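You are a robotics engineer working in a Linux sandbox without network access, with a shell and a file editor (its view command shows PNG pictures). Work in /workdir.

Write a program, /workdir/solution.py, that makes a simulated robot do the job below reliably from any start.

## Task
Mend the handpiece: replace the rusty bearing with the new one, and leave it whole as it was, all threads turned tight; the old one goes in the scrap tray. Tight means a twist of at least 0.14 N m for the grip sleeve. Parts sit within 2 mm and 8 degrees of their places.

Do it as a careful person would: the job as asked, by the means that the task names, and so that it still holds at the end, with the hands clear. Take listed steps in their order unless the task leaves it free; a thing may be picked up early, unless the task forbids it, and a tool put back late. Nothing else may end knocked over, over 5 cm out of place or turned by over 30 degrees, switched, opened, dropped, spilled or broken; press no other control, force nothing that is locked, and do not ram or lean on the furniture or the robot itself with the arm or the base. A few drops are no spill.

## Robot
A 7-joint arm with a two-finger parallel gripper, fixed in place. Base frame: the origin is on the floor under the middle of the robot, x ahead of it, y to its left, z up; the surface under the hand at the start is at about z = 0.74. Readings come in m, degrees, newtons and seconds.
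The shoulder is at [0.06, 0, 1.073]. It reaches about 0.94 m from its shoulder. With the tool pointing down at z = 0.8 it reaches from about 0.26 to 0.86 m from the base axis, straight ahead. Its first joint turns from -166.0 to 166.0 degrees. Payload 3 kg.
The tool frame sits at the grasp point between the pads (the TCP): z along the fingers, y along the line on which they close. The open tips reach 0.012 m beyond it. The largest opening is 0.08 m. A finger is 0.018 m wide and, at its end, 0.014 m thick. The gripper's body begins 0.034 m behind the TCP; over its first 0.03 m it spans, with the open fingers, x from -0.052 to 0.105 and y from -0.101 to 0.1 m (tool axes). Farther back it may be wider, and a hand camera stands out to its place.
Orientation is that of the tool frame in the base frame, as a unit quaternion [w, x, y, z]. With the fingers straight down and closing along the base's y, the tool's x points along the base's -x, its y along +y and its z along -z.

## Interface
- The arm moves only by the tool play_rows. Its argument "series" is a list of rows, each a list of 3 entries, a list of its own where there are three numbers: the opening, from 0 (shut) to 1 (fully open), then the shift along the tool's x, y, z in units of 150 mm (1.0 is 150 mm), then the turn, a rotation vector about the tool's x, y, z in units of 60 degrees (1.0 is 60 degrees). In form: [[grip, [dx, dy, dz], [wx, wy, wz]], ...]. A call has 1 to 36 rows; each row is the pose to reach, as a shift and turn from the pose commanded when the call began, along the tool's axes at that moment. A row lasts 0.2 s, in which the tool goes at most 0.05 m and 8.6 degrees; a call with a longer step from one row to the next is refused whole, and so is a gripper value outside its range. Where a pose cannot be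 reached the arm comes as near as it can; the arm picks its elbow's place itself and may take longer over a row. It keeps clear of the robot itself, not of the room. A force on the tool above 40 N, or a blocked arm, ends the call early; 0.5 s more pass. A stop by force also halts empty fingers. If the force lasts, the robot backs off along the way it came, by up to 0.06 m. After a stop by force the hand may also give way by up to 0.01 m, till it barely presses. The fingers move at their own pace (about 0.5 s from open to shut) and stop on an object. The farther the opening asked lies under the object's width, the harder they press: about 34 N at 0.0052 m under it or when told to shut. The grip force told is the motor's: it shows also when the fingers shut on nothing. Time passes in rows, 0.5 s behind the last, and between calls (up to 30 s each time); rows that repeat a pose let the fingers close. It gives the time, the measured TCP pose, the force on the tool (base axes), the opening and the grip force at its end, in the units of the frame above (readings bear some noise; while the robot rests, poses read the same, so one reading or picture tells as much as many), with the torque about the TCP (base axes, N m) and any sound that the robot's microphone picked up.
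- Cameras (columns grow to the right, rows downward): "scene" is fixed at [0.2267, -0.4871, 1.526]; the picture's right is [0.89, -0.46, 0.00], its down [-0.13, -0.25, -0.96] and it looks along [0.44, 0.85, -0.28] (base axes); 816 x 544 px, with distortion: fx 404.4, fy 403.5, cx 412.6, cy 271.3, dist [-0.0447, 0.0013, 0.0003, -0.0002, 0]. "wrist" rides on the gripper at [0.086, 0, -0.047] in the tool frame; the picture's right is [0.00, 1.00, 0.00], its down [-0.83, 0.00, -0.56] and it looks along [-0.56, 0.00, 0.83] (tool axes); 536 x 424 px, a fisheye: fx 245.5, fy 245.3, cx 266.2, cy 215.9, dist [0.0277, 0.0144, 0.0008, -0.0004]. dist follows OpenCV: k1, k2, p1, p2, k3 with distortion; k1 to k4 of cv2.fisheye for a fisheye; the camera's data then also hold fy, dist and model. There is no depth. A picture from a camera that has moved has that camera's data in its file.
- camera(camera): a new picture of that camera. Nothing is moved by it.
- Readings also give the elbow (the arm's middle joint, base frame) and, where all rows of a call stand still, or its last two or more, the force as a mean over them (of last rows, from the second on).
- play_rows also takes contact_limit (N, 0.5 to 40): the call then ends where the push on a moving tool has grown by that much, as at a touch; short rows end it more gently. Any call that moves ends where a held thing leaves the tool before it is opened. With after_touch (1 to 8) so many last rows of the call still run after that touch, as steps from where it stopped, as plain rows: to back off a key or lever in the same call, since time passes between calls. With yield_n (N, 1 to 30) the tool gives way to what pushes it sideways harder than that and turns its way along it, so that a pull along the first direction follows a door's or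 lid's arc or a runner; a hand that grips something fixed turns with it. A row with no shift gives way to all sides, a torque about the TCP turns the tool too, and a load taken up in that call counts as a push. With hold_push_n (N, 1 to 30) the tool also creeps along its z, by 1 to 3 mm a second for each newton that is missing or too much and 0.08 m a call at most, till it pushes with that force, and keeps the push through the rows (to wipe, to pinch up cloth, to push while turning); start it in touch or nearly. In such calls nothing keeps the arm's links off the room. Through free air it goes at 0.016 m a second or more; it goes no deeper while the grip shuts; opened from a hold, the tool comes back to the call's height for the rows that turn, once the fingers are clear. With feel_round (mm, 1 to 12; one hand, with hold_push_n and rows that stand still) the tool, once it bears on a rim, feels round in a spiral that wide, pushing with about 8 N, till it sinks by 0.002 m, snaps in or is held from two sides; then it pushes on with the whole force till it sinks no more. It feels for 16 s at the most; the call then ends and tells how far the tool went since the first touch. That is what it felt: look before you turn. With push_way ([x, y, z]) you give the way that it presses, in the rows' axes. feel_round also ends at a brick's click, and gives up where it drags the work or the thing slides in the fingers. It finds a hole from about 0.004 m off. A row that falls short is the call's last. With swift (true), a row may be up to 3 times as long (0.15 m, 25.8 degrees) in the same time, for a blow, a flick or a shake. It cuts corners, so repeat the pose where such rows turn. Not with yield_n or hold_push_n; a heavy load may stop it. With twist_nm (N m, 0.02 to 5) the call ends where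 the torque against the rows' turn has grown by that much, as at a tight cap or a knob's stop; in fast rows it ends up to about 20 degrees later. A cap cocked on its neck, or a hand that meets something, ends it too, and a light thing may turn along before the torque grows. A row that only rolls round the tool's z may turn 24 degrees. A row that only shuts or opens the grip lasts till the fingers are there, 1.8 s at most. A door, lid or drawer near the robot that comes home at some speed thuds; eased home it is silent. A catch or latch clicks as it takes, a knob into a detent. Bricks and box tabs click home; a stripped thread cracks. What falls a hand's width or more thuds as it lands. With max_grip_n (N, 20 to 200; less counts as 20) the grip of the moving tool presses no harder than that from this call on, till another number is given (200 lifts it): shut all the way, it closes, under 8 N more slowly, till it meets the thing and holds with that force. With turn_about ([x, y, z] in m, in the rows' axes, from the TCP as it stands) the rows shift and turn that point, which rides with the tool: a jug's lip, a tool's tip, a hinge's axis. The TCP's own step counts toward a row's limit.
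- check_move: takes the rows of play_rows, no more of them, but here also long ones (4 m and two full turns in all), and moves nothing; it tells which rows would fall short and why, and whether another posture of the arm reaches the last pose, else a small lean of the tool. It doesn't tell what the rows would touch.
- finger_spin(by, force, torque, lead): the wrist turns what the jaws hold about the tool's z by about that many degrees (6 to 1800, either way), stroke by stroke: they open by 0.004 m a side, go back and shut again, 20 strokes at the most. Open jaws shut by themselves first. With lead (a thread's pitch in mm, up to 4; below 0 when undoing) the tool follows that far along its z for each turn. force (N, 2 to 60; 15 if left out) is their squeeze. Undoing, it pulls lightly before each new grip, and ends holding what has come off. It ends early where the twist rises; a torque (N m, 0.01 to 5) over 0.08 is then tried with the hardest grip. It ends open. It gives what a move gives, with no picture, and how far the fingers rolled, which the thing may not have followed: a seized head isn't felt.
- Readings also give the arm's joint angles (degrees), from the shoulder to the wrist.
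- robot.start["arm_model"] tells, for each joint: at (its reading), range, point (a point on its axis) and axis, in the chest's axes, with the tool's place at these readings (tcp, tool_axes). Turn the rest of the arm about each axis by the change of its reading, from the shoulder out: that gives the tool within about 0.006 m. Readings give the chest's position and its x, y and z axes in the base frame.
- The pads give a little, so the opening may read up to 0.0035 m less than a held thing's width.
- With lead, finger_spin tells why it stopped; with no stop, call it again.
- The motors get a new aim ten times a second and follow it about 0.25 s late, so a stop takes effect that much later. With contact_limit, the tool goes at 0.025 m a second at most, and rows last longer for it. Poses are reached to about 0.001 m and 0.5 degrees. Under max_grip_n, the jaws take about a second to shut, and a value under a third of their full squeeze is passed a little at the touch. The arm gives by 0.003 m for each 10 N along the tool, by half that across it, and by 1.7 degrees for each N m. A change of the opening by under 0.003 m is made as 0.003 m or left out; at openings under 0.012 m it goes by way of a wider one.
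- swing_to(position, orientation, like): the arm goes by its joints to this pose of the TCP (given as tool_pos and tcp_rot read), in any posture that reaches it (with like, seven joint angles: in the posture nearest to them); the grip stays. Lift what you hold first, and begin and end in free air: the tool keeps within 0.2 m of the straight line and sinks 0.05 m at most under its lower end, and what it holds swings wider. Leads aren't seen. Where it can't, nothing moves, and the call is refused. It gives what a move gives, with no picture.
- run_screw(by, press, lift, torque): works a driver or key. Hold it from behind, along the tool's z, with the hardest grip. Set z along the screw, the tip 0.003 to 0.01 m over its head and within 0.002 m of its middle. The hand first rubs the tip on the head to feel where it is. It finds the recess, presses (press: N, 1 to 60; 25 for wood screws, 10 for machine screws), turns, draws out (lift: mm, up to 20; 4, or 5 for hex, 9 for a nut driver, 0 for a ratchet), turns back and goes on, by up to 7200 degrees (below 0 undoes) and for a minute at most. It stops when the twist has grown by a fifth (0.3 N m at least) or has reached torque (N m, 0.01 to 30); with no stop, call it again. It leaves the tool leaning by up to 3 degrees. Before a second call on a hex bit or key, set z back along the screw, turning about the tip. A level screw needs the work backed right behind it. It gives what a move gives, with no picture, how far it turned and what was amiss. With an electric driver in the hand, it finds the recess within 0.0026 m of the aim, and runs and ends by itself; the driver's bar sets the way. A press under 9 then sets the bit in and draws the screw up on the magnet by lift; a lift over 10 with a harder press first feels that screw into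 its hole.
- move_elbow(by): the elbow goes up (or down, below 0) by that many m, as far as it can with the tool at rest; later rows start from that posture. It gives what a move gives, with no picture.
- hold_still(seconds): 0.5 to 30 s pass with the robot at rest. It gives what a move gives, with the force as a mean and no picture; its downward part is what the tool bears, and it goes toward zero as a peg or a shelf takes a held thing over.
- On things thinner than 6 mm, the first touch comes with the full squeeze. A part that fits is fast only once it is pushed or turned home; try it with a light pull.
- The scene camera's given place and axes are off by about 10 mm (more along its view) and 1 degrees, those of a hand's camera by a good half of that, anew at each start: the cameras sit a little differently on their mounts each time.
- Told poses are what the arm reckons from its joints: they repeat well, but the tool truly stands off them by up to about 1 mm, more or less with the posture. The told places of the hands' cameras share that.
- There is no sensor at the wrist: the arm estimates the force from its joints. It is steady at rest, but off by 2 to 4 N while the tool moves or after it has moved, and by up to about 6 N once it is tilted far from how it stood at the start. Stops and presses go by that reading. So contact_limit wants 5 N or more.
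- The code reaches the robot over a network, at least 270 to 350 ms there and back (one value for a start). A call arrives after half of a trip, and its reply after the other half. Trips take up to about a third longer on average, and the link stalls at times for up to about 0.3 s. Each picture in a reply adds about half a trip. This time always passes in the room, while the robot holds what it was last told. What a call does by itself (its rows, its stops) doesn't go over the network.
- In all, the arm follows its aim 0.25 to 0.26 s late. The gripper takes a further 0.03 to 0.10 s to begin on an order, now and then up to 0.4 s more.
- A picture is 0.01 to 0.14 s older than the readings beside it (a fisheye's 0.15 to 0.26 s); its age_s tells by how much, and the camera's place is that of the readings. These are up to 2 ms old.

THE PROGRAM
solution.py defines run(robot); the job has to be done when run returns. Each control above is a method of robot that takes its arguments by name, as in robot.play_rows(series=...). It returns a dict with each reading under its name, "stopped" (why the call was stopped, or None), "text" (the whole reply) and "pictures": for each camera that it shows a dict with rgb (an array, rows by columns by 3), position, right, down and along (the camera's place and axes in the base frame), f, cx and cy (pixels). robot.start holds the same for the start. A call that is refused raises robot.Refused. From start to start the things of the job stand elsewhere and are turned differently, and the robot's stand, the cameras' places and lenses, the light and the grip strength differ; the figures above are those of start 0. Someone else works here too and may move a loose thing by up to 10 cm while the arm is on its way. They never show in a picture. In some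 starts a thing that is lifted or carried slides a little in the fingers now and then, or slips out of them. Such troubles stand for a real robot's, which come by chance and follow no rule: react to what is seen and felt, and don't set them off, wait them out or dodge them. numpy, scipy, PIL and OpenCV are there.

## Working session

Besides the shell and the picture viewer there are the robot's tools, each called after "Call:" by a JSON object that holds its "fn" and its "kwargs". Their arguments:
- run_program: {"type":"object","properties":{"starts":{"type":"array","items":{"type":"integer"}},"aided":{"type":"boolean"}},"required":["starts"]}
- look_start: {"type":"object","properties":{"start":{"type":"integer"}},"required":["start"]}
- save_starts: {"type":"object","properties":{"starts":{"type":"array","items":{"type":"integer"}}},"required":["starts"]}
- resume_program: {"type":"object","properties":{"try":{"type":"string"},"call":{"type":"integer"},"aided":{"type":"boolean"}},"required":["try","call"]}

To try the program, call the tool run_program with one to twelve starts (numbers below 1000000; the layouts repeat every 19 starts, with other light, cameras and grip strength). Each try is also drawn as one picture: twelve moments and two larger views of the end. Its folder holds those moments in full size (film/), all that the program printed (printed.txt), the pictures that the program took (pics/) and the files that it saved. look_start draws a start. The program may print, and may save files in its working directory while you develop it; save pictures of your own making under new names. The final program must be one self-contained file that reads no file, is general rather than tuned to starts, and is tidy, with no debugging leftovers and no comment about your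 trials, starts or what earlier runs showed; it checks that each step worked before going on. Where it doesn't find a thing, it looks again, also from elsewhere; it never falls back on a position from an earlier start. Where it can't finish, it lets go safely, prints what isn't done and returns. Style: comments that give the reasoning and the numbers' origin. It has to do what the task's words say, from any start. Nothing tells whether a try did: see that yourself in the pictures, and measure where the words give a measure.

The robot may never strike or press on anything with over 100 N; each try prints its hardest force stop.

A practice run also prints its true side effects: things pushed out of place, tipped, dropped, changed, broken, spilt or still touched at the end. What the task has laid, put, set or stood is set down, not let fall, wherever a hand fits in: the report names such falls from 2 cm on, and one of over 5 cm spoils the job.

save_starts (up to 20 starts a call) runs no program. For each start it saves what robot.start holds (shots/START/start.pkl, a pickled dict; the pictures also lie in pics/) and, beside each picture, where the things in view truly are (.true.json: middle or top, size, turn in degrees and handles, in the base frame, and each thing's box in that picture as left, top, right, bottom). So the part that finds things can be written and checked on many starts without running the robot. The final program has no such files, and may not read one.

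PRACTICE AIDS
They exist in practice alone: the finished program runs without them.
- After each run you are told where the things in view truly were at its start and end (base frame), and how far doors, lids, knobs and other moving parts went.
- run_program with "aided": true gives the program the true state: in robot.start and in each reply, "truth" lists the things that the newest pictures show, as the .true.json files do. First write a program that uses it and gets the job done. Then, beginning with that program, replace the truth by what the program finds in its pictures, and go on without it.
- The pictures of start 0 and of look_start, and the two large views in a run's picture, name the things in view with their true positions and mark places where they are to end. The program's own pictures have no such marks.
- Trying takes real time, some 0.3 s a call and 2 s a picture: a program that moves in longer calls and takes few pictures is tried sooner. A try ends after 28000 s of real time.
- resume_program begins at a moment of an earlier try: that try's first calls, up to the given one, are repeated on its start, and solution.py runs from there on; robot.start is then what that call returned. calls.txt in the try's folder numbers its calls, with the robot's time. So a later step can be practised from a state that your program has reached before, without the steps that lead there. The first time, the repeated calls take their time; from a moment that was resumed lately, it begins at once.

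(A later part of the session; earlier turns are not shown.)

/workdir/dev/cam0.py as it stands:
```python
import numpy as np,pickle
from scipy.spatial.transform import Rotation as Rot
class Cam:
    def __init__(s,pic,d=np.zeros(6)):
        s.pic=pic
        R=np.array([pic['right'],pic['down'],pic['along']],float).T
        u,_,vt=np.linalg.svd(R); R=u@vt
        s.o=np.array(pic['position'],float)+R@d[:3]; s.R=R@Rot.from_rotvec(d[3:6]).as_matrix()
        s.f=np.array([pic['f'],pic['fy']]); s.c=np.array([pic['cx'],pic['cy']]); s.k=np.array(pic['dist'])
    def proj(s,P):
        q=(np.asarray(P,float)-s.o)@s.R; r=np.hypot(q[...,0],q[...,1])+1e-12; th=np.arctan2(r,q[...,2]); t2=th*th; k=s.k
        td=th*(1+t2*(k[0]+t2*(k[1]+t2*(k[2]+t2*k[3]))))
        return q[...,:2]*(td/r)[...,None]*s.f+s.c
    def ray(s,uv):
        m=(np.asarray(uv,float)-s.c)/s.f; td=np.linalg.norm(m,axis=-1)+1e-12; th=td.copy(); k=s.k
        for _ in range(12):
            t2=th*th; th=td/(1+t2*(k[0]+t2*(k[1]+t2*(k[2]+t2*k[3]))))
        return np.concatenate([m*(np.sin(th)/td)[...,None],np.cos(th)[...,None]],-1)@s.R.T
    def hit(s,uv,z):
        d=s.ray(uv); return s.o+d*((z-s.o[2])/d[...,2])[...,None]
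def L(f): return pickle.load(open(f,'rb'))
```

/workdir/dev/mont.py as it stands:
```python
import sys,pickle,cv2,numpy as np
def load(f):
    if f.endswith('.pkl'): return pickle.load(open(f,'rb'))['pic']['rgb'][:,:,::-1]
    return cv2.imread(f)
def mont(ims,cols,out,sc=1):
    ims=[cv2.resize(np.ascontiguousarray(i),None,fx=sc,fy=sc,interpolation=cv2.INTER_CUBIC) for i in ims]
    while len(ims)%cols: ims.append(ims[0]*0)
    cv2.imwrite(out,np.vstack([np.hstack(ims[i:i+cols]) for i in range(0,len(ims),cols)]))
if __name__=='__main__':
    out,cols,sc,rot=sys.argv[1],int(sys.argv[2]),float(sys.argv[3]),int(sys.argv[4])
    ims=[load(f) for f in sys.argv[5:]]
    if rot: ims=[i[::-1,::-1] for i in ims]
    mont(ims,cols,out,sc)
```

View /tmp/v/a.png

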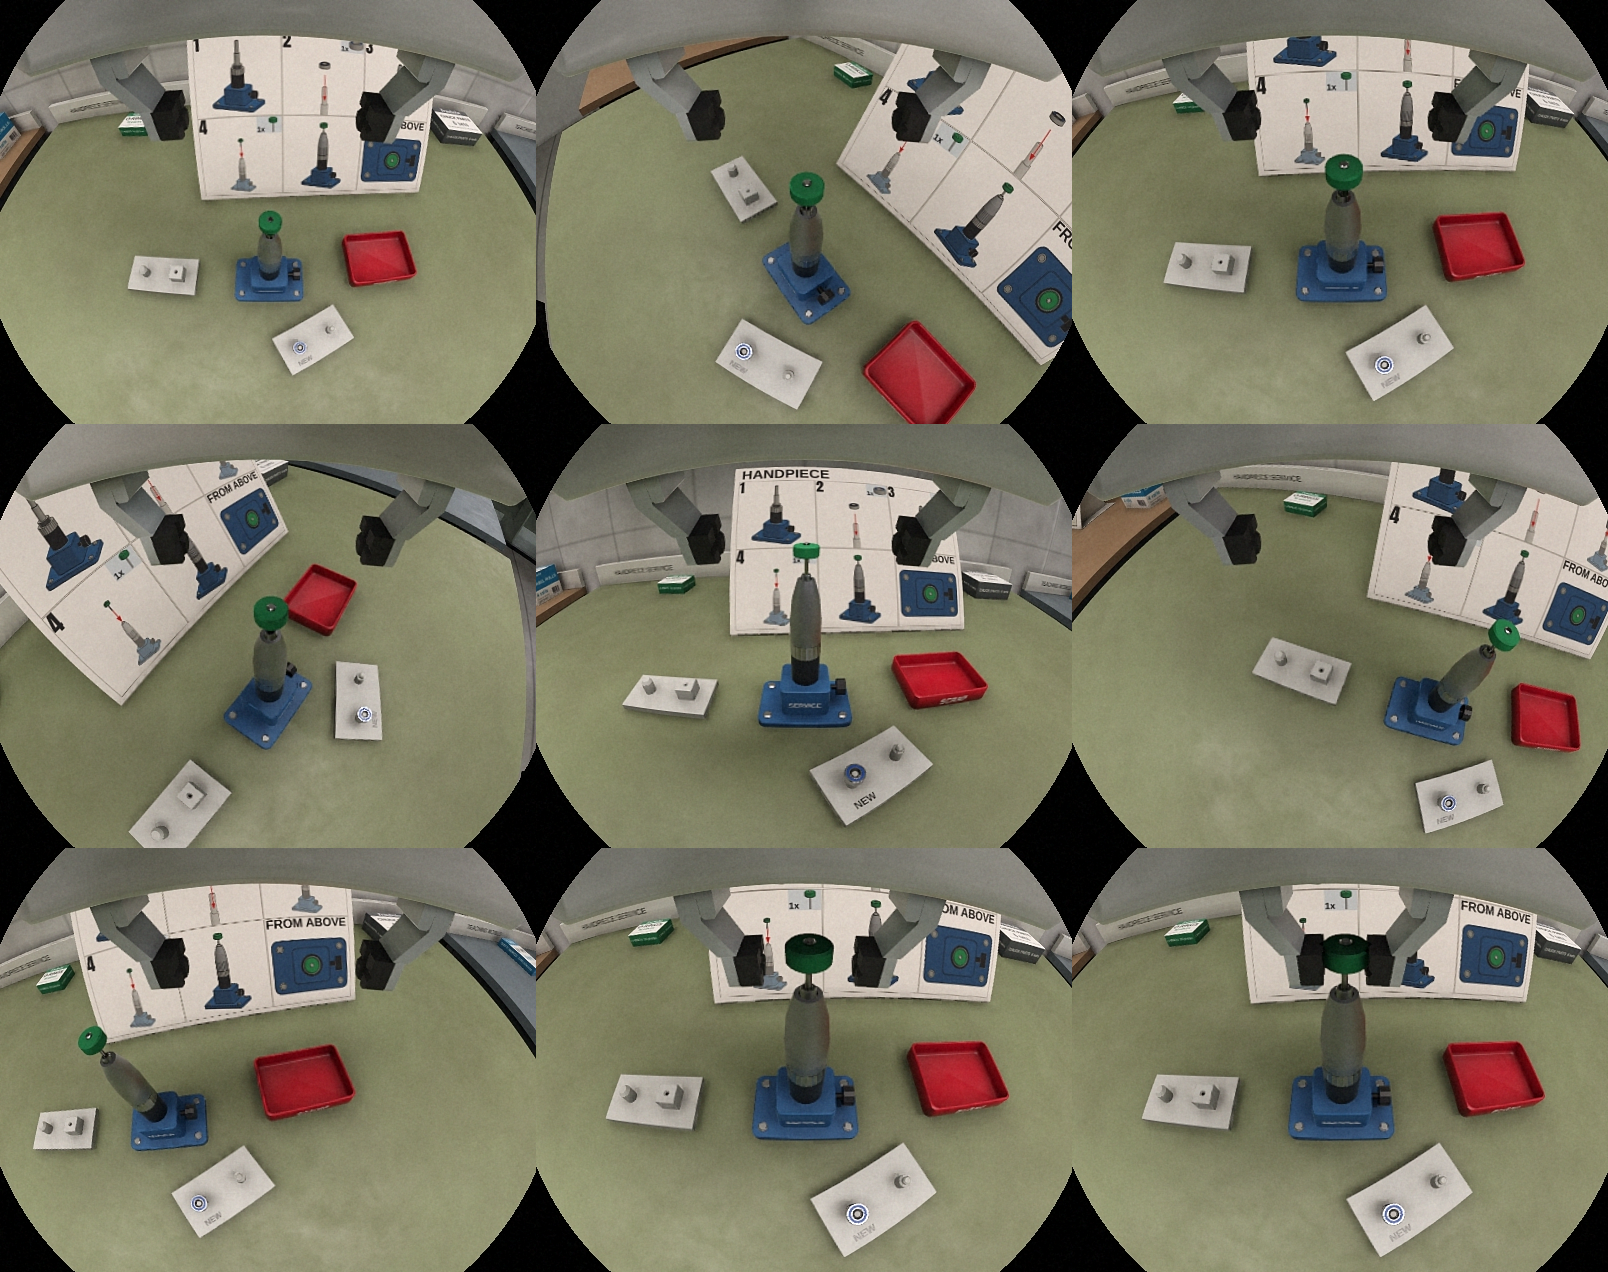

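View /tmp/v/b.png

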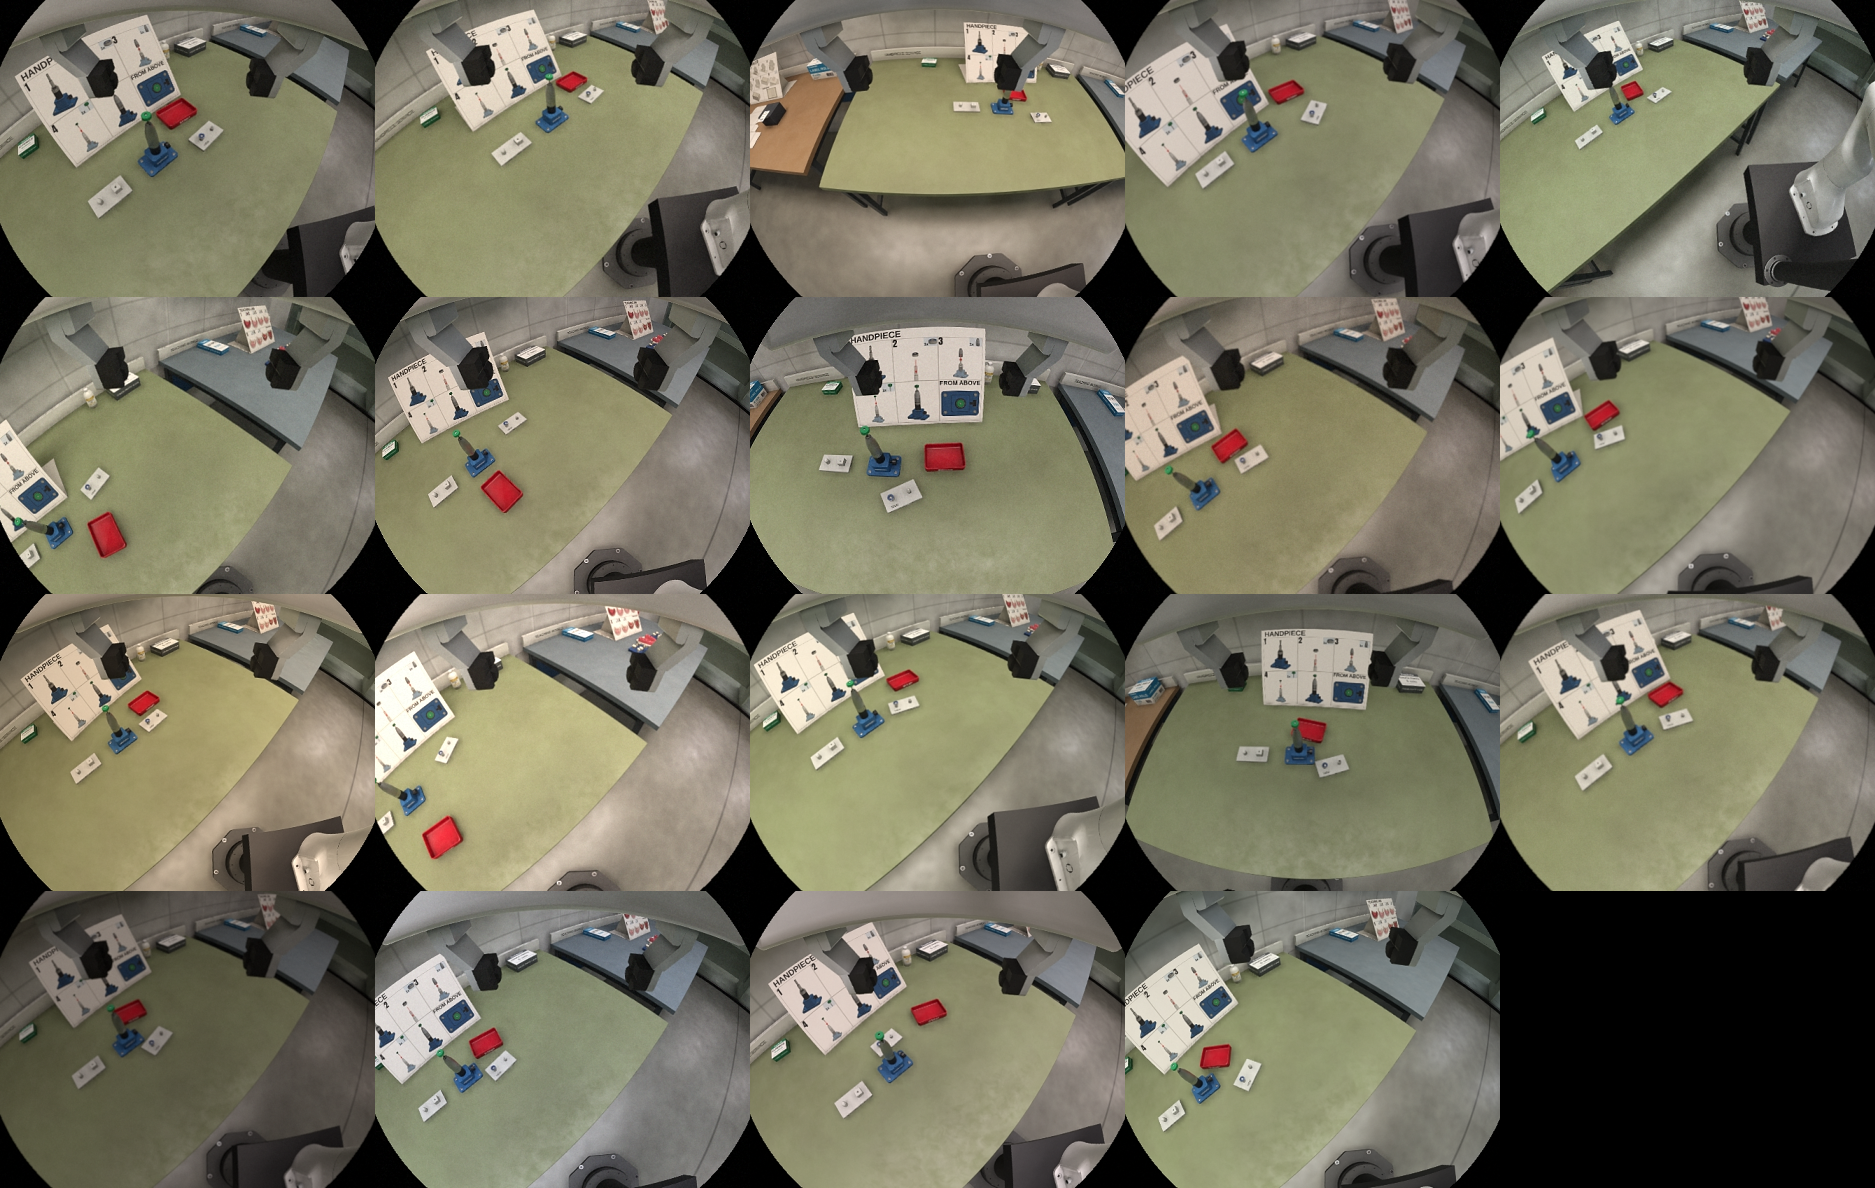

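```bash
cd /workdir; python3 - <<'E'
import json,glob,pickle,numpy as np
for i in range(19):
    T={}
    for f in glob.glob(f'shots/{i}/pics/*.true.json'):
        for t in json.load(open(f))['things']: T[t['name']]=t
    s=pickle.load(open(f'shots/{i}/start.pkl','rb'))
    print(i,np.round(s['tool_pos'],3),s['chest position'],[ (n[:4],(t.get('centre') or t.get('top'))[2]) for n,t in sorted(T.items())])
print(s.keys(), s['pictures']['wrist'].keys())
E
cat > dev/zoom.py <<'E'
import sys,cv2,numpy as np
sys.path.insert(0,'/workdir/dev')
from cam0 import *
def zoom(f,name,half=40,sc=5,dz=0):
    d=L(f); c=Cam(d['pic']); T={t['name']:t for t in d['truth']}
    if name not in T: return np.zeros((2*half*sc,2*half*sc,3),np.uint8)
    p=np.array(T[name].get('centre') or T[name]['top'])+[0,0,dz]; u=np.round(c.proj(p)).astype(int)+half
    im=cv2.copyMakeBorder(d['pic']['rgb'][:,:,::-1],half,half,half,half,0)
    im=im[max(0,u[1]-half):u[1]+half,max(0,u[0]-half):u[0]+half].astype(float)
    im=np.clip(im*235/np.percentile(im,99.5),0,255).astype(np.uint8)
    return cv2.resize(im[::-1,::-1],(2*half*sc,2*half*sc),interpolation=cv2.INTER_CUBIC)
E
python3 - <<'E'
import sys,glob; sys.path.insert(0,'/workdir/dev')
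from zoom import *
rows=[]
for s in (7,9,15):
    g=lambda t,k=0:sorted(glob.glob(f'/workdir/runs/012_start{s}/*_{t}.pkl'))[k]
    rows.append(np.hstack([zoom(g('cal',2),'rubber polisher',38,5,.012),zoom(g('cal',2),'parts board',47,4)[:376,:376].copy() if 0 else cv2.resize(zoom(g('cal',2),'parts board',50,4),(380,380)),cv2.resize(zoom(g('above',0),'parts board',95,2),(380,380)),cv2.resize(zoom(g('holder',1),'new bearing',38,5),(380,380))]))
cv2.imwrite('/tmp/v/a.png',np.vstack(rows))
E
```

```text
0 [0.216 0.496 1.09 ] [0.0003, 0.0001, 1.073] [('bear', 0.753), ('grip', 0.853), ('new ', 0.765), ('part', 0.754), ('rubb', 0.892), ('scra', 0.744)]
1 [0.133 0.464 1.11 ] [-0.0001, 0.0, 1.0731] [('grip', 0.853), ('new ', 0.765), ('part', 0.754), ('rubb', 0.892), ('scra', 0.744)]
2 [0.363 0.33  1.191] [0.0, 0.0, 1.073] [('grip', 0.853), ('new ', 0.765), ('rubb', 0.892), ('scra', 0.744)]
3 [0.184 0.45  1.095] [-0.0001, 0.0, 1.073] [('grip', 0.853), ('new ', 0.765), ('part', 0.754), ('rubb', 0.892), ('scra', 0.744)]
4 [0.002 0.409 1.169] [0.0001, 0.0, 1.0729] [('grip', 0.853), ('new ', 0.765), ('rubb', 0.892), ('scra', 0.744)]
5 [0.44  0.17  1.177] [0.0, -0.0, 1.0729] [('grip', 0.853), ('new ', 0.765), ('rubb', 0.892), ('scra', 0.744)]
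6 [0.341 0.296 1.178] [0.0, 0.0, 1.0731] [('grip', 0.853), ('rubb', 0.892), ('scra', 0.744)]
7 [ 0.486 -0.154  1.114] [0.0002, 0.0001, 1.0729] [('bear', 0.753), ('grip', 0.853), ('new ', 0.765), ('rubb', 0.892), ('scra', 0.751)]
8 [0.391 0.242 1.144] [0.0, 0.0, 1.0731] [('grip', 0.853), ('new ', 0.765), ('rubb', 0.892), ('scra', 0.744)]
9 [0.366 0.17  1.103] [-0.0001, 0.0, 1.073] [('grip', 0.853), ('new ', 0.765), ('rubb', 0.892), ('scra', 0.744)]
10 [0.242 0.376 1.171] [0.0001, 0.0, 1.0731] [('grip', 0.853), ('new ', 0.765), ('rubb', 0.892), ('scra', 0.744)]
11 [0.489 0.132 1.135] [-0.0, -0.0, 1.0729] [('grip', 0.853), ('new ', 0.765), ('rubb', 0.892), ('scra', 0.744)]
12 [0.177 0.342 1.101] [0.0001, 0.0, 1.0729] [('grip', 0.853), ('rubb', 0.892), ('scra', 0.744)]
13 [ 0.428 -0.045  1.182] [-0.0002, 0.0001, 1.0727] [('grip', 0.853), ('new ', 0.765), ('rubb', 0.892), ('scra', 0.744)]
14 [0.309 0.343 1.114] [0.0001, 0.0001, 1.073] [('grip', 0.853), ('new ', 0.765), ('rubb', 0.892), ('scra', 0.744)]
15 [0.266 0.345 1.154] [0.0, 0.0001, 1.0731] [('grip', 0.853), ('new ', 0.765), ('rubb', 0.892), ('scra', 0.744)]
16 [0.409 0.26  1.179] [0.0001, 0.0002, 1.0729] [('grip', 0.853), ('new ', 0.765), ('rubb', 0.892), ('scra', 0.744)]
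17 [0.275 0.406 1.15 ] [0.0001, 0.0, 1.0732] [('grip', 0.853), ('new ', 0.765), ('rubb', 0.892), ('scra', 0.744)]
18 [0.388 0.289 1.191] [-0.0001, -0.0001, 1.073] [('grip', 0.853), ('new ', 0.765), ('rubb', 0.892), ('scra', 0.744)]
dict_keys(['stopped', 'text', 't', 'tool_pos', 'tcp_rot', 'ft_force', 'ft_torque', 'width', 'gripper_force', 'joint angles', 'elbow', 'chest position', 'chest axes', 'pictures', 'arm_model']) dict_keys(['position', 'right', 'down', 'along', 'f', 'cx', 'cy', 'fy', 'dist', 'model', 'age_s', 'rgb'])
```

View /tmp/v/a.png

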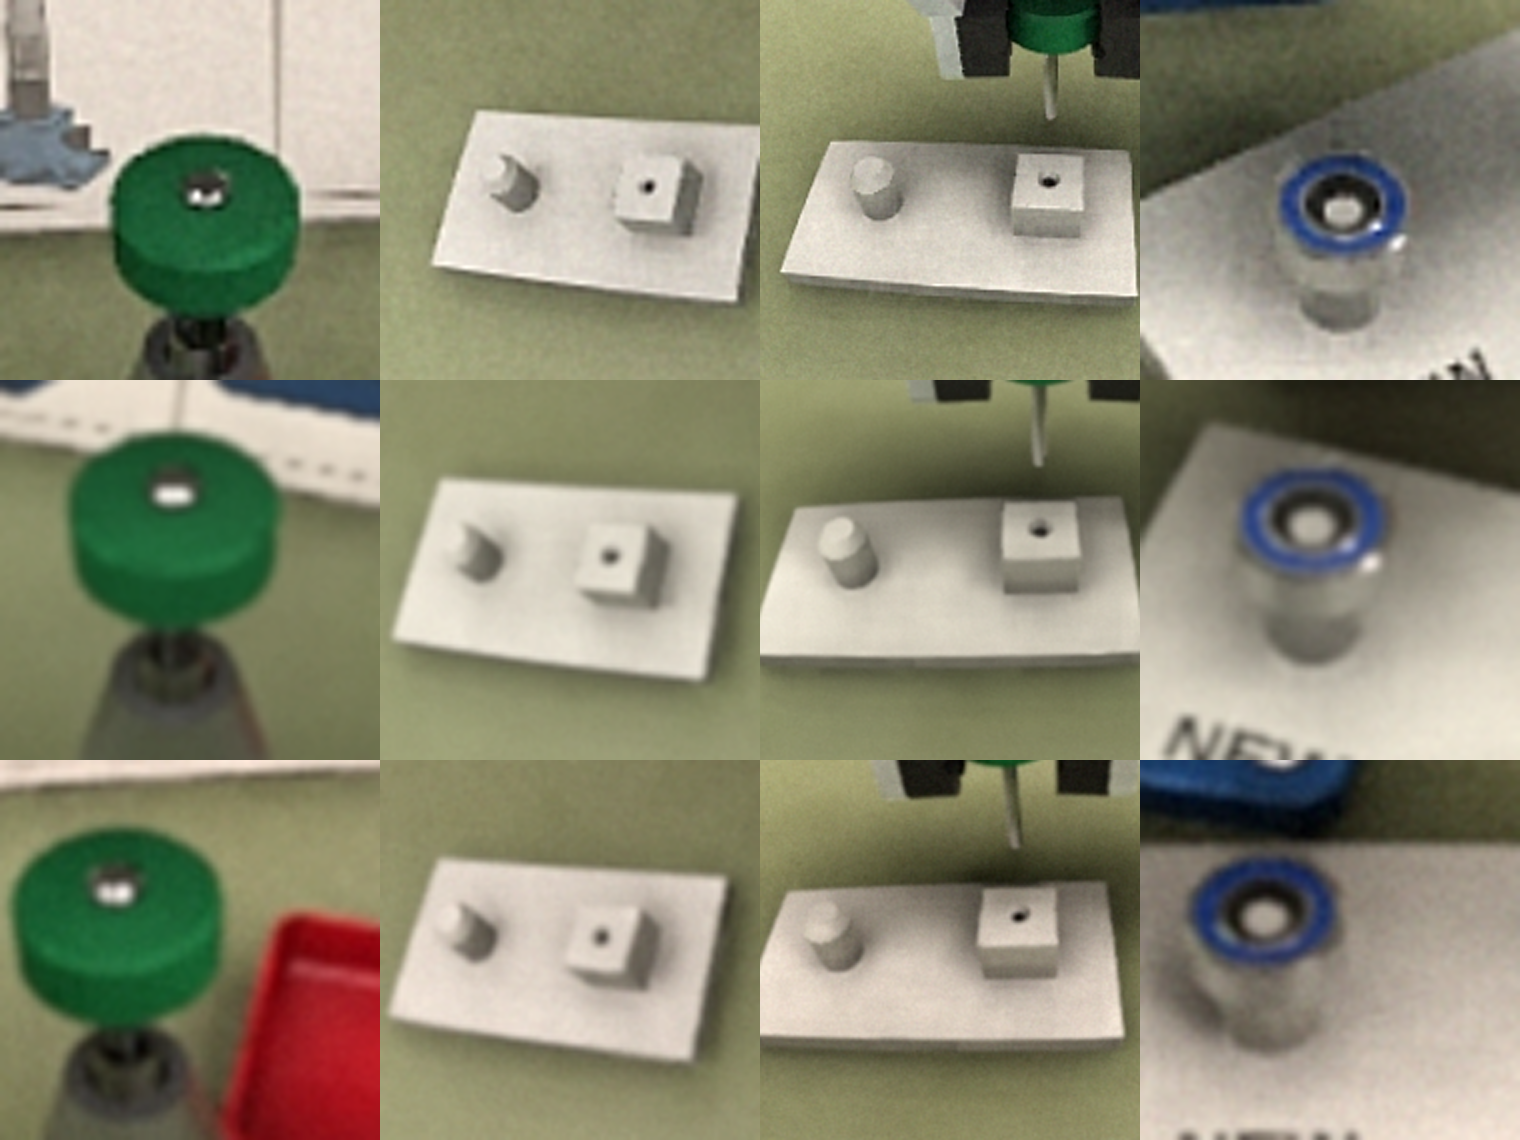

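```bash
cd /workdir; for s in 13 10; do echo == $s; grep inhand runs/012_start$s/printed.txt | sed 's/rubber //; s/ yaw.*c \[/ c[/' | cut -c1-110; done
```

```text
== 13
   grip polisher inhand [ 0.2  0.5 12.2] tilt 1 c[0.608, 0.0, 0.892] w 0.0183
   lift polisher inhand [ 0.3  0.4 12.8] tilt 1 c[0.608, 0.0, 0.922] w 0.0183
   carried polisher inhand [ 0.6 -0.3 12.3] tilt 2 c[0.607, 0.132, 0.922] w 0.0183
   above polisher inhand [ 0.6 -0.  12.2] tilt 2 c[0.608, 0.132, 0.808] w 0.0183
   above polisher inhand [-0.2  0.1 12.6] tilt 2 c[0.608, 0.132, 0.787] w 0.0183
   parked polisher inhand [ 0.1  1.3 11.9] tilt 0 c[0.608, 0.133, 0.768] w 0.0354
   spun grip sleeve inhand [ 0.1 -0.4  3.9] tilt 0 c[0.608, 0.001, 0.861] w 0.0258
   lift grip sleeve inhand [-0.1 -0.2 10.1] tilt 1 c[0.608, 0.0, 0.925] w 0.0249
   carried grip sleeve inhand [ 0.5  0.4 10.2] tilt 1 c[0.606, 0.186, 0.925] w 0.0249
   above grip sleeve inhand [0.2 0.1 9.8] tilt 1 c[0.607, 0.186, 0.82] w 0.0249
   above grip sleeve inhand [ 0.5  0.4 10.5] tilt 1 c[0.607, 0.186, 0.798] w 0.0249
   parked grip sleeve inhand [-0.8  0.3 10.6] tilt 0 c[0.608, 0.186, 0.778] w 0.04
   grip rusty bearing inhand [ 0.5 -0.   2. ] tilt 0 c[0.608, 0.0, 0.861] w 0.0159
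   lift rusty bearing inhand [ 0.6 -0.5  2.4] tilt 0 c[0.608, 0.0, 0.908] w 0.0159
   carried rusty bearing inhand [1.  0.2 2. ] tilt 0 c[0.705, -0.028, 0.908] w 0.0159
   above rusty bearing inhand [0.4 0.1 1.7] tilt 0 c[0.705, -0.027, 0.798] w 0.0159
   tray rusty bearing inhand [ 0.5 -0.5 73.5] tilt 0 c[0.705, -0.028, 0.747] w 0.0261
   grip new bearing inhand [0.3 0.3 1.3] tilt 0 c[0.562, -0.079, 0.765] w 0.0151
   lift new bearing inhand [-0.8  0.4  1. ] tilt 0 c[0.563, -0.079, 0.909] w 0.0151
   carried new bearing inhand [-0.4 -1.1  0.9] tilt 0 c[0.608, 0.0, 0.909] w 0.0151
   above new bearing inhand [-0.4 -0.   0.7] tilt 0 c[0.608, 0.0, 0.894] w 0.0151
   on new bearing inhand [-0.1 -0.2  0.7] tilt 0 c[0.608, 0.0, 0.861] w 0.0151
   seated new bearing inhand [-0.2  0.  48.9] tilt 0 c[0.608, 0.0, 0.861] w 0.0351
   grip grip sleeve inhand [-0.4  0.2  4.4] tilt 0 c[0.608, 0.186, 0.779] w 0.0255
   lift grip sleeve inhand [-0.1  0.3  8.6] tilt 1 c[0.607, 0.186, 0.927] w 0.0252
   carried grip sleeve inhand [-0.1  0.4  8.8] tilt 1 c[0.609, 0.0, 0.927] w 0.0252
   above grip sleeve inhand [-0.2  0.   8.2] tilt 1 c[0.609, 0.0, 0.917] w 0.0252
   on grip sleeve inhand [ 0.1 -0.1  8.6] tilt 0 c[0.608, 0.0, 0.857] w 0.0252
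   tight grip sleeve inhand [ 0.4 -0.1 14.2] tilt 0 c[0.608, 0.0, 0.853] w 0.038
   tight grip sleeve inhand [-0.   0.1 76.8] tilt 0 c[0.608, 0.0, 0.853] w 0.0449
   pol polisher inhand [ 0.4  0.  52.6] tilt 0 c[0.608, 0.133, 0.767] w 0.0348
   grip polisher inhand [ 0.2  0.3 11.7] tilt 1 c[0.608, 0.133, 0.768] w 0.0183
   lift polisher inhand [-0.5  0.3 11.6] tilt 1 c[0.608, 0.133, 0.923] w 0.0183
   carried polisher inhand [ 0.1  0.5 12. ] tilt 1 c[0.608, 0.0, 0.923] w 0.0183
   above polisher inhand [-0.1  0.1 11.4] tilt 1 c[0.608, 0.0, 0.909] w 0.0183
   in polisher inhand [ 0.4  0.2 12.4] tilt 1 c[0.608, 0.0, 0.902] w 0.0183
   in polisher inhand [ 0.1 -0.7 11.5] tilt 1 c[0.608, 0.0, 0.892] w 0.0183
   end polisher inhand [ 0.5 -0.3 52.9] tilt 1 c[0.608, 0.0, 0.892] w 0.0403
== 10
   grip polisher inhand [ 0.2  0.1 12.2] tilt 1 c[0.465, 0.607, 0.892] w 0.0185
   lift polisher inhand [ 0.1 -0.  12.7] tilt 1 c[0.465, 0.607, 0.922] w 0.0185
   carried polisher inhand [ 0.4 -0.5 12.5] tilt 1 c[0.372, 0.7, 0.922] w 0.0185
   above polisher inhand [-0.6 -0.1 12. ] tilt 1 c[0.372, 0.7, 0.808] w 0.0185
   above polisher inhand [ 0.3 -0.4 13.3] tilt 1 c[0.372, 0.7, 0.787] w 0.0185
   parked polisher inhand [ 0.4 -0.8 12.2] tilt 0 c[0.372, 0.699, 0.768] w 0.0355
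   spun grip sleeve inhand [ 0.2 -0.4  3. ] tilt 1 c[0.465, 0.607, 0.862] w 0.0257
   lift grip sleeve inhand [0.1 0.2 3.3] tilt 1 c[0.465, 0.607, 0.932] w 0.0257
   carried grip sleeve inhand [0.4 0.7 4.2] tilt 1 c[0.333, 0.738, 0.931] w 0.0257
   above grip sleeve inhand [0.5 0.4 3.5] tilt 1 c[0.333, 0.737, 0.826] w 0.0257
   above grip sleeve inhand [-0.2 -0.1  3.8] tilt 1 c[0.334, 0.738, 0.804] w 0.0257
   parked grip sleeve inhand [ 0.  -0.1  4.2] tilt 0 c[0.334, 0.738, 0.778] w 0.0397
   grip rusty bearing inhand [-0.1  0.1  1.8] tilt 0 c[0.465, 0.607, 0.861] w 0.0161
   lift rusty bearing inhand [ 0.1 -0.1  2.3] tilt 0 c[0.465, 0.607, 0.908] w 0.0161
   carried rusty bearing inhand [-0.6 -0.   1. ] tilt 0 c[0.642, 0.556, 0.909] w 0.0161
   above rusty bearing inhand [0.1 0.  1.8] tilt 0 c[0.642, 0.556, 0.799] w 0.0161
   tray rusty bearing inhand [-10.7  -8.3  75. ] tilt 180 c[0.663, 0.564, 0.747] w 0.0262
   grip new bearing inhand [ 0.1 -0.1  1. ] tilt 0 c[0.534, 0.521, 0.765] w 0.0158
   lift new bearing inhand [-0.4  0.3  0.9] tilt 0 c[0.534, 0.521, 0.909] w 0.0158
   carried new bearing inhand [0.4 0.1 0.6] tilt 0 c[0.464, 0.607, 0.909] w 0.0158
   above new bearing inhand [0.1 0.1 0.1] tilt 0 c[0.465, 0.607, 0.895] w 0.0158
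   on new bearing inhand [0.3 0.3 0.7] tilt 0 c[0.465, 0.607, 0.861] w 0.0158
   seated new bearing inhand [ 0.4  0.3 49. ] tilt 0 c[0.465, 0.607, 0.861] w 0.0348
   grip grip sleeve inhand [0.3 0.4 4.2] tilt 0 c[0.334, 0.738, 0.779] w 0.0256
   lift grip sleeve inhand [ 0.3 -0.6  4.3] tilt 0 c[0.334, 0.737, 0.931] w 0.0256
   carried grip sleeve inhand [0.  0.6 4.6] tilt 0 c[0.465, 0.607, 0.93] w 0.0256
   above grip sleeve inhand [0.3 0.3 4.6] tilt 0 c[0.465, 0.607, 0.92] w 0.0256
   on grip sleeve inhand [0.4 0.8 4.1] tilt 0 c[0.465, 0.607, 0.857] w 0.0256
   tight grip sleeve inhand [-0.5  0.5  5.4] tilt 0 c[0.465, 0.607, 0.854] w 0.0402
   tight grip sleeve inhand [-0.1 -0.1 76.1] tilt 0 c[0.465, 0.607, 0.854] w 0.0452
   pol polisher inhand [ 1.   1.1 53.4] tilt 0 c[0.372, 0.699, 0.767] w 0.0352
   grip polisher inhand [-0.1  0.4 12. ] tilt 1 c[0.372, 0.699, 0.768] w 0.0185
   lift polisher inhand [-0.1 -0.2 12.8] tilt 1 c[0.372, 0.699, 0.922] w 0.0185
   carried polisher inhand [ 0.3  0.9 12.9] tilt 1 c[0.464, 0.607, 0.922] w 0.0185
   above polisher inhand [ 0.1  0.8 12.1] tilt 1 c[0.464, 0.607, 0.908] w 0.0185
   in polisher inhand [ 0.5  0.4 12.4] tilt 1 c[0.465, 0.606, 0.895] w 0.0185
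   in polisher inhand [-0.3  0.1 12. ] tilt 1 c[0.466, 0.607, 0.892] w 0.0185
   end polisher inhand [-0.5 -0.2 53.6] tilt 1 c[0.466, 0.607, 0.892] w 0.0406
```

```bash
cd /workdir; grep -n -B2 -A3 "^tray" runs/012_start10/printed.txt | cut -c1-260; grep -n "^tray" runs/012_start*/printed.txt | cut -c1-230; python3 dev/mont.py /tmp/v/a.png 3 1 1 runs/012_start10/027* runs/012_start10/028* runs/012_start13/017*  runs/012_start10/017* runs/012_start10/035*  runs/012_start10/037*
```

```text
33-   carried rusty bearing inhand [-0.6 -0.   1. ] tilt 0 yaw -46.0 c [0.642, 0.556, 0.909] w 0.0161
34-   above rusty bearing inhand [0.1 0.  1.8] tilt 0 yaw -46.0 c [0.642, 0.556, 0.799] w 0.0161
35:tray t 188.4 pos [0.6422, 0.5556, 0.7603] err [ 0.2 -0.4  0.3] yaw 44 lean 8 F [0.7, 0.2, 0.9] T 0.05 w 0.0161 31.2 J [40, 70, 6, 54, -8, 48, 3]  
36-   tray rusty bearing inhand [-10.7  -8.3  75. ] tilt 180 yaw -91.0 c [0.663, 0.564, 0.747] w 0.0262
37-plan [0.534 0.521 0.765] [4.2700e-01 8.7704e+01 0.0000e+00 1.8000e-02 6.2500e-01]
38-grip t 204.9 pos [0.5339, 0.5211, 0.766] err [-0.1  0.1 -0. ] yaw 88 lean 0 F [0.2, 0.6, 1.5] T 0.14 w 0.0158 31.3 J [36, 53, 14, 86, -16, 43, -31]  
runs/012_start10/printed.txt:35:tray t 188.4 pos [0.6422, 0.5556, 0.7603] err [ 0.2 -0.4  0.3] yaw 44 lean 8 F [0.7, 0.2, 0.9] T 0.05 w 0.0161 31.2 J [40, 70, 6, 54, -8, 48, 3]  
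runs/012_start13/printed.txt:35:tray t 182.8 pos [0.7055, -0.0276, 0.7597] err [ 0.5  0.4 -0.3] yaw 18 lean 0 F [1.2, 0.5, 0.5] T -0.11 w 0.0159 41.5 J [-20, 46, 19, 102, -23, 36, -6]  
runs/012_start15/printed.txt:35:tray t 184.8 pos [0.5888, 0.5562, 0.7605] err [-0.2  0.2  0.5] yaw 46 lean 0 F [-1.6, 0.2, 2.1] T 0.32 w 0.0161 29.5 J [41, 66, 8, 61, -10, 54, 4]  
runs/012_start17/printed.txt:35:tray t 182.9 pos [0.6025, 0.4432, 0.7597] err [ 0.5  0.2 -0.3] yaw 49 lean 0 F [1.3, -0.6, 0.9] T -0.04 w 0.015 35.4 J [31, 52, 10, 87, -12, 41, -3]  
runs/012_start4/printed.txt:37:tray t 214.8 pos [0.5431, 0.6653, 0.7617] err [ 0.1  0.3 -0. ] yaw 44 lean 16 F [-0.7, -1.3, 0.4] T -0.01 w 0.0159 41.1 J [53, 70, 2, 57, -7, 37, 15] stopped in row 5: the force on the tool changed b
runs/012_start7/printed.txt:35:tray t 181.9 pos [0.6349, -0.1704, 0.7596] err [-0.1  0.6 -0.4] yaw 3 lean 0 F [-0.3, -0.8, 0.9] T -0.06 w 0.016 37.6 J [-31, 40, 13, 113, -18, 29, -8]  
runs/012_start9/printed.txt:35:tray t 186.2 pos [0.6602, 0.462, 0.7598] err [ 0.2  0.  -0.2] yaw 48 lean 0 F [0.0, -1.3, 0.4] T 0.04 w 0.0157 32.8 J [31, 63, 10, 66, -11, 51, -5]  
```

View /tmp/v/a.png

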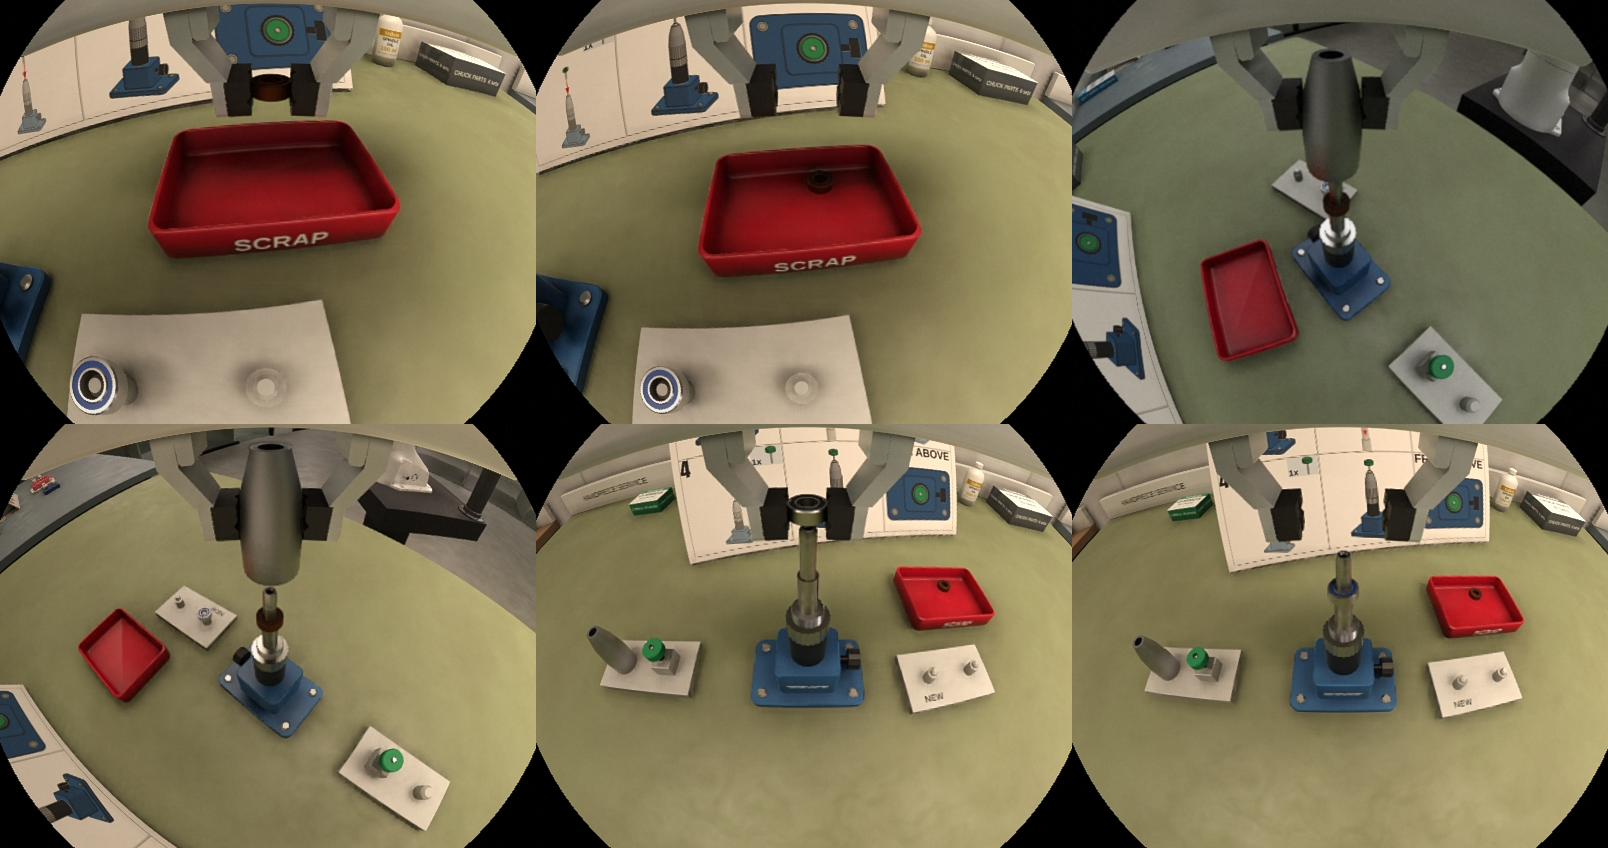

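```bash
cd /workdir; cat > /tmp/col.py <<'E'
import sys,glob,json,pickle; sys.path.insert(0,'/workdir/dev')
from cam0 import *
import cv2
def head(d): return np.array([np.cos(np.radians(d)),np.sin(np.radians(d)),0])
def samp(pic,P):
    c=Cam(pic); u=c.proj(P).astype(np.float32); im=cv2.GaussianBlur(pic['rgb'].astype(np.float32),(0,0),1)
    return np.median(cv2.remap(im,u[None,:,0],u[None,:,1],cv2.INTER_LINEAR)[0],0)
def ch(c): return np.log(c[0]/c[1]),np.log(c[2]/c[1])
rng=np.random.default_rng(0)
for i in range(19):
    T={}
    for f in glob.glob(f'shots/{i}/pics/*.true.json'):
        for t in json.load(open(f))['things']: T[t['name']]=t
    pic=pickle.load(open(f'shots/{i}/start.pkl','rb'))['pictures']['wrist']
    H=np.array(T['grip sleeve']['centre']);H[2]=0; u=head(T['grip sleeve']['yaw']+90); v=np.cross([0,0,1],u)
    r=lambda a:rng.uniform(-a,a,(200,1))
    bench=samp(pic,H+[0,0,.74]-.15*u+r(.05)*u+r(.15)*v)
    white=samp(pic,H+[0,0,.75]+.16*v+r(.02)*u+r(.045)*v)
    blue=samp(pic,H+[0,0,.75]-.025*u+r(.005)*u+r(.04)*v)
    t=T['scrap tray']; red=samp(pic,np.array(t.get('top'))+r(.025)*u+r(.025)*v)
    b=np.array(ch(bench))
    print(i,'bench',bench.round(),b.round(2),'white',white.round(),(ch(white)-b).round(2),(white[1]/bench[1]).round(2),'blue',blue.round(),(ch(blue)-b).round(2),'red',red.round(),(ch(red)-b).round(2))
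E
python3 /tmp/col.py
```

```text
0 bench [124. 125.  94.] [-0.   -0.28] white [173. 168. 157.] [0.04 0.21] 1.34 blue [44. 72. 97.] [-0.49  0.58] red [166.  29.  39.] [1.75 0.57]
1 bench [145. 145. 106.] [ 0.   -0.31] white [209. 201. 186.] [0.04 0.23] 1.39 blue [ 55.  91. 127.] [-0.52  0.64] red [193.  33.  45.] [1.76 0.61]
2 bench [167. 162. 116.] [ 0.03 -0.34] white [216. 202. 185.] [0.04 0.25] 1.25 blue [ 58.  92. 124.] [-0.49  0.63] red [197.  38.  47.] [1.61 0.55]
3 bench [132. 133. 102.] [-0.01 -0.26] white [189. 183. 175.] [0.04 0.22] 1.38 blue [ 51.  78. 101.] [-0.41  0.52] red [171.  29.  42.] [1.78 0.63]
4 bench [155. 162. 121.] [-0.04 -0.29] white [207. 208. 197.] [0.04 0.23] 1.29 blue [ 54.  91. 124.] [-0.48  0.6 ] red [188.  33.  46.] [1.78 0.62]
5 bench [143. 141. 104.] [ 0.02 -0.3 ] white [187. 182. 164.] [0.01 0.2 ] 1.29 blue [42. 72. 98.] [-0.54  0.62] red [185.  42.  50.] [1.47 0.48]
6 bench [149. 142. 105.] [ 0.05 -0.3 ] white [205. 194. 180.] [0.   0.23] 1.37 blue [ 56.  88. 121.] [-0.5   0.63] red [192.  35.  45.] [1.66 0.55]Traceback (most recent call last):
  File "/tmp/col.py", line 20, in <module>
    t=T['scrap tray']; red=samp(pic,np.array(t.get('top'))+r(.025)*u+r(.025)*v)
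                                    ~~~~~~~~~~~~~~~~~~~~~~^~~~~~~~~~
TypeError: unsupported operand type(s) for +: 'NoneType' and 'float'
```

```bash
cd /workdir; sed -i "s/t.get('top'))/t.get('top') or t['centre'])/" /tmp/col.py; python3 /tmp/col.py | tail -12
```

```text
7 bench [143. 144. 111.] [-0.01 -0.26] white [190. 185. 175.] [0.04 0.2 ] 1.28 blue [ 49.  78. 110.] [-0.46  0.61] red [169.  41.  50.] [1.41 0.44]
8 bench [141. 136.  98.] [ 0.04 -0.33] white [196. 181. 164.] [0.04 0.23] 1.34 blue [48. 72. 96.] [-0.44  0.61] red [186.  31.  40.] [1.76 0.6 ]
9 bench [143. 145. 108.] [-0.02 -0.29] white [190. 185. 173.] [0.04 0.23] 1.28 blue [ 54.  82. 109.] [-0.41  0.58] red [181.  32.  42.] [1.75 0.58]
10 bench [159. 149. 102.] [ 0.06 -0.38] white [206. 187. 162.] [0.03 0.23] 1.26 blue [ 59.  86. 108.] [-0.43  0.6 ] red [198.  32.  40.] [1.76 0.59]
11 bench [183. 162. 118.] [ 0.12 -0.32] white [213. 201. 183.] [-0.06  0.22] 1.24 blue [ 68. 111. 152.] [-0.61  0.63] red [242.  53.  64.] [1.39 0.5 ]
12 bench [164. 165. 120.] [-0.01 -0.32] white [227. 221. 201.] [0.04 0.23] 1.34 blue [ 46.  78. 108.] [-0.53  0.65] red [202.  35.  46.] [1.77 0.6 ]
13 bench [115. 119.  91.] [-0.03 -0.27] white [165. 163. 154.] [0.05 0.21] 1.37 blue [44. 71. 98.] [-0.44  0.59] red [157.  27.  37.] [1.79 0.59]
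14 bench [142. 143. 106.] [-0.01 -0.3 ] white [204. 197. 182.] [0.04 0.22] 1.38 blue [ 55.  91. 125.] [-0.49  0.62] red [189.  32.  44.] [1.77 0.61]
15 bench [88. 87. 65.] [ 0.01 -0.29] white [125. 119. 113.] [0.04 0.24] 1.36 blue [32. 50. 70.] [-0.47  0.63] red [118.  15.  24.] [2.03 0.72]
16 bench [138. 145. 119.] [-0.05 -0.2 ] white [196. 197. 197.] [0.04 0.2 ] 1.36 blue [ 49.  82. 116.] [-0.46  0.55] red [182.  33.  50.] [1.75 0.62]
17 bench [146. 145. 115.] [ 0.01 -0.23] white [207. 197. 190.] [0.04 0.19] 1.36 blue [ 51.  78. 114.] [-0.43  0.61] red [186.  33.  47.] [1.71 0.57]
18 bench [151. 156. 117.] [-0.03 -0.29] white [209. 209. 196.] [0.04 0.22] 1.34 blue [ 56.  94. 131.] [-0.49  0.61] red [193.  35.  47.] [1.75 0.59]
```

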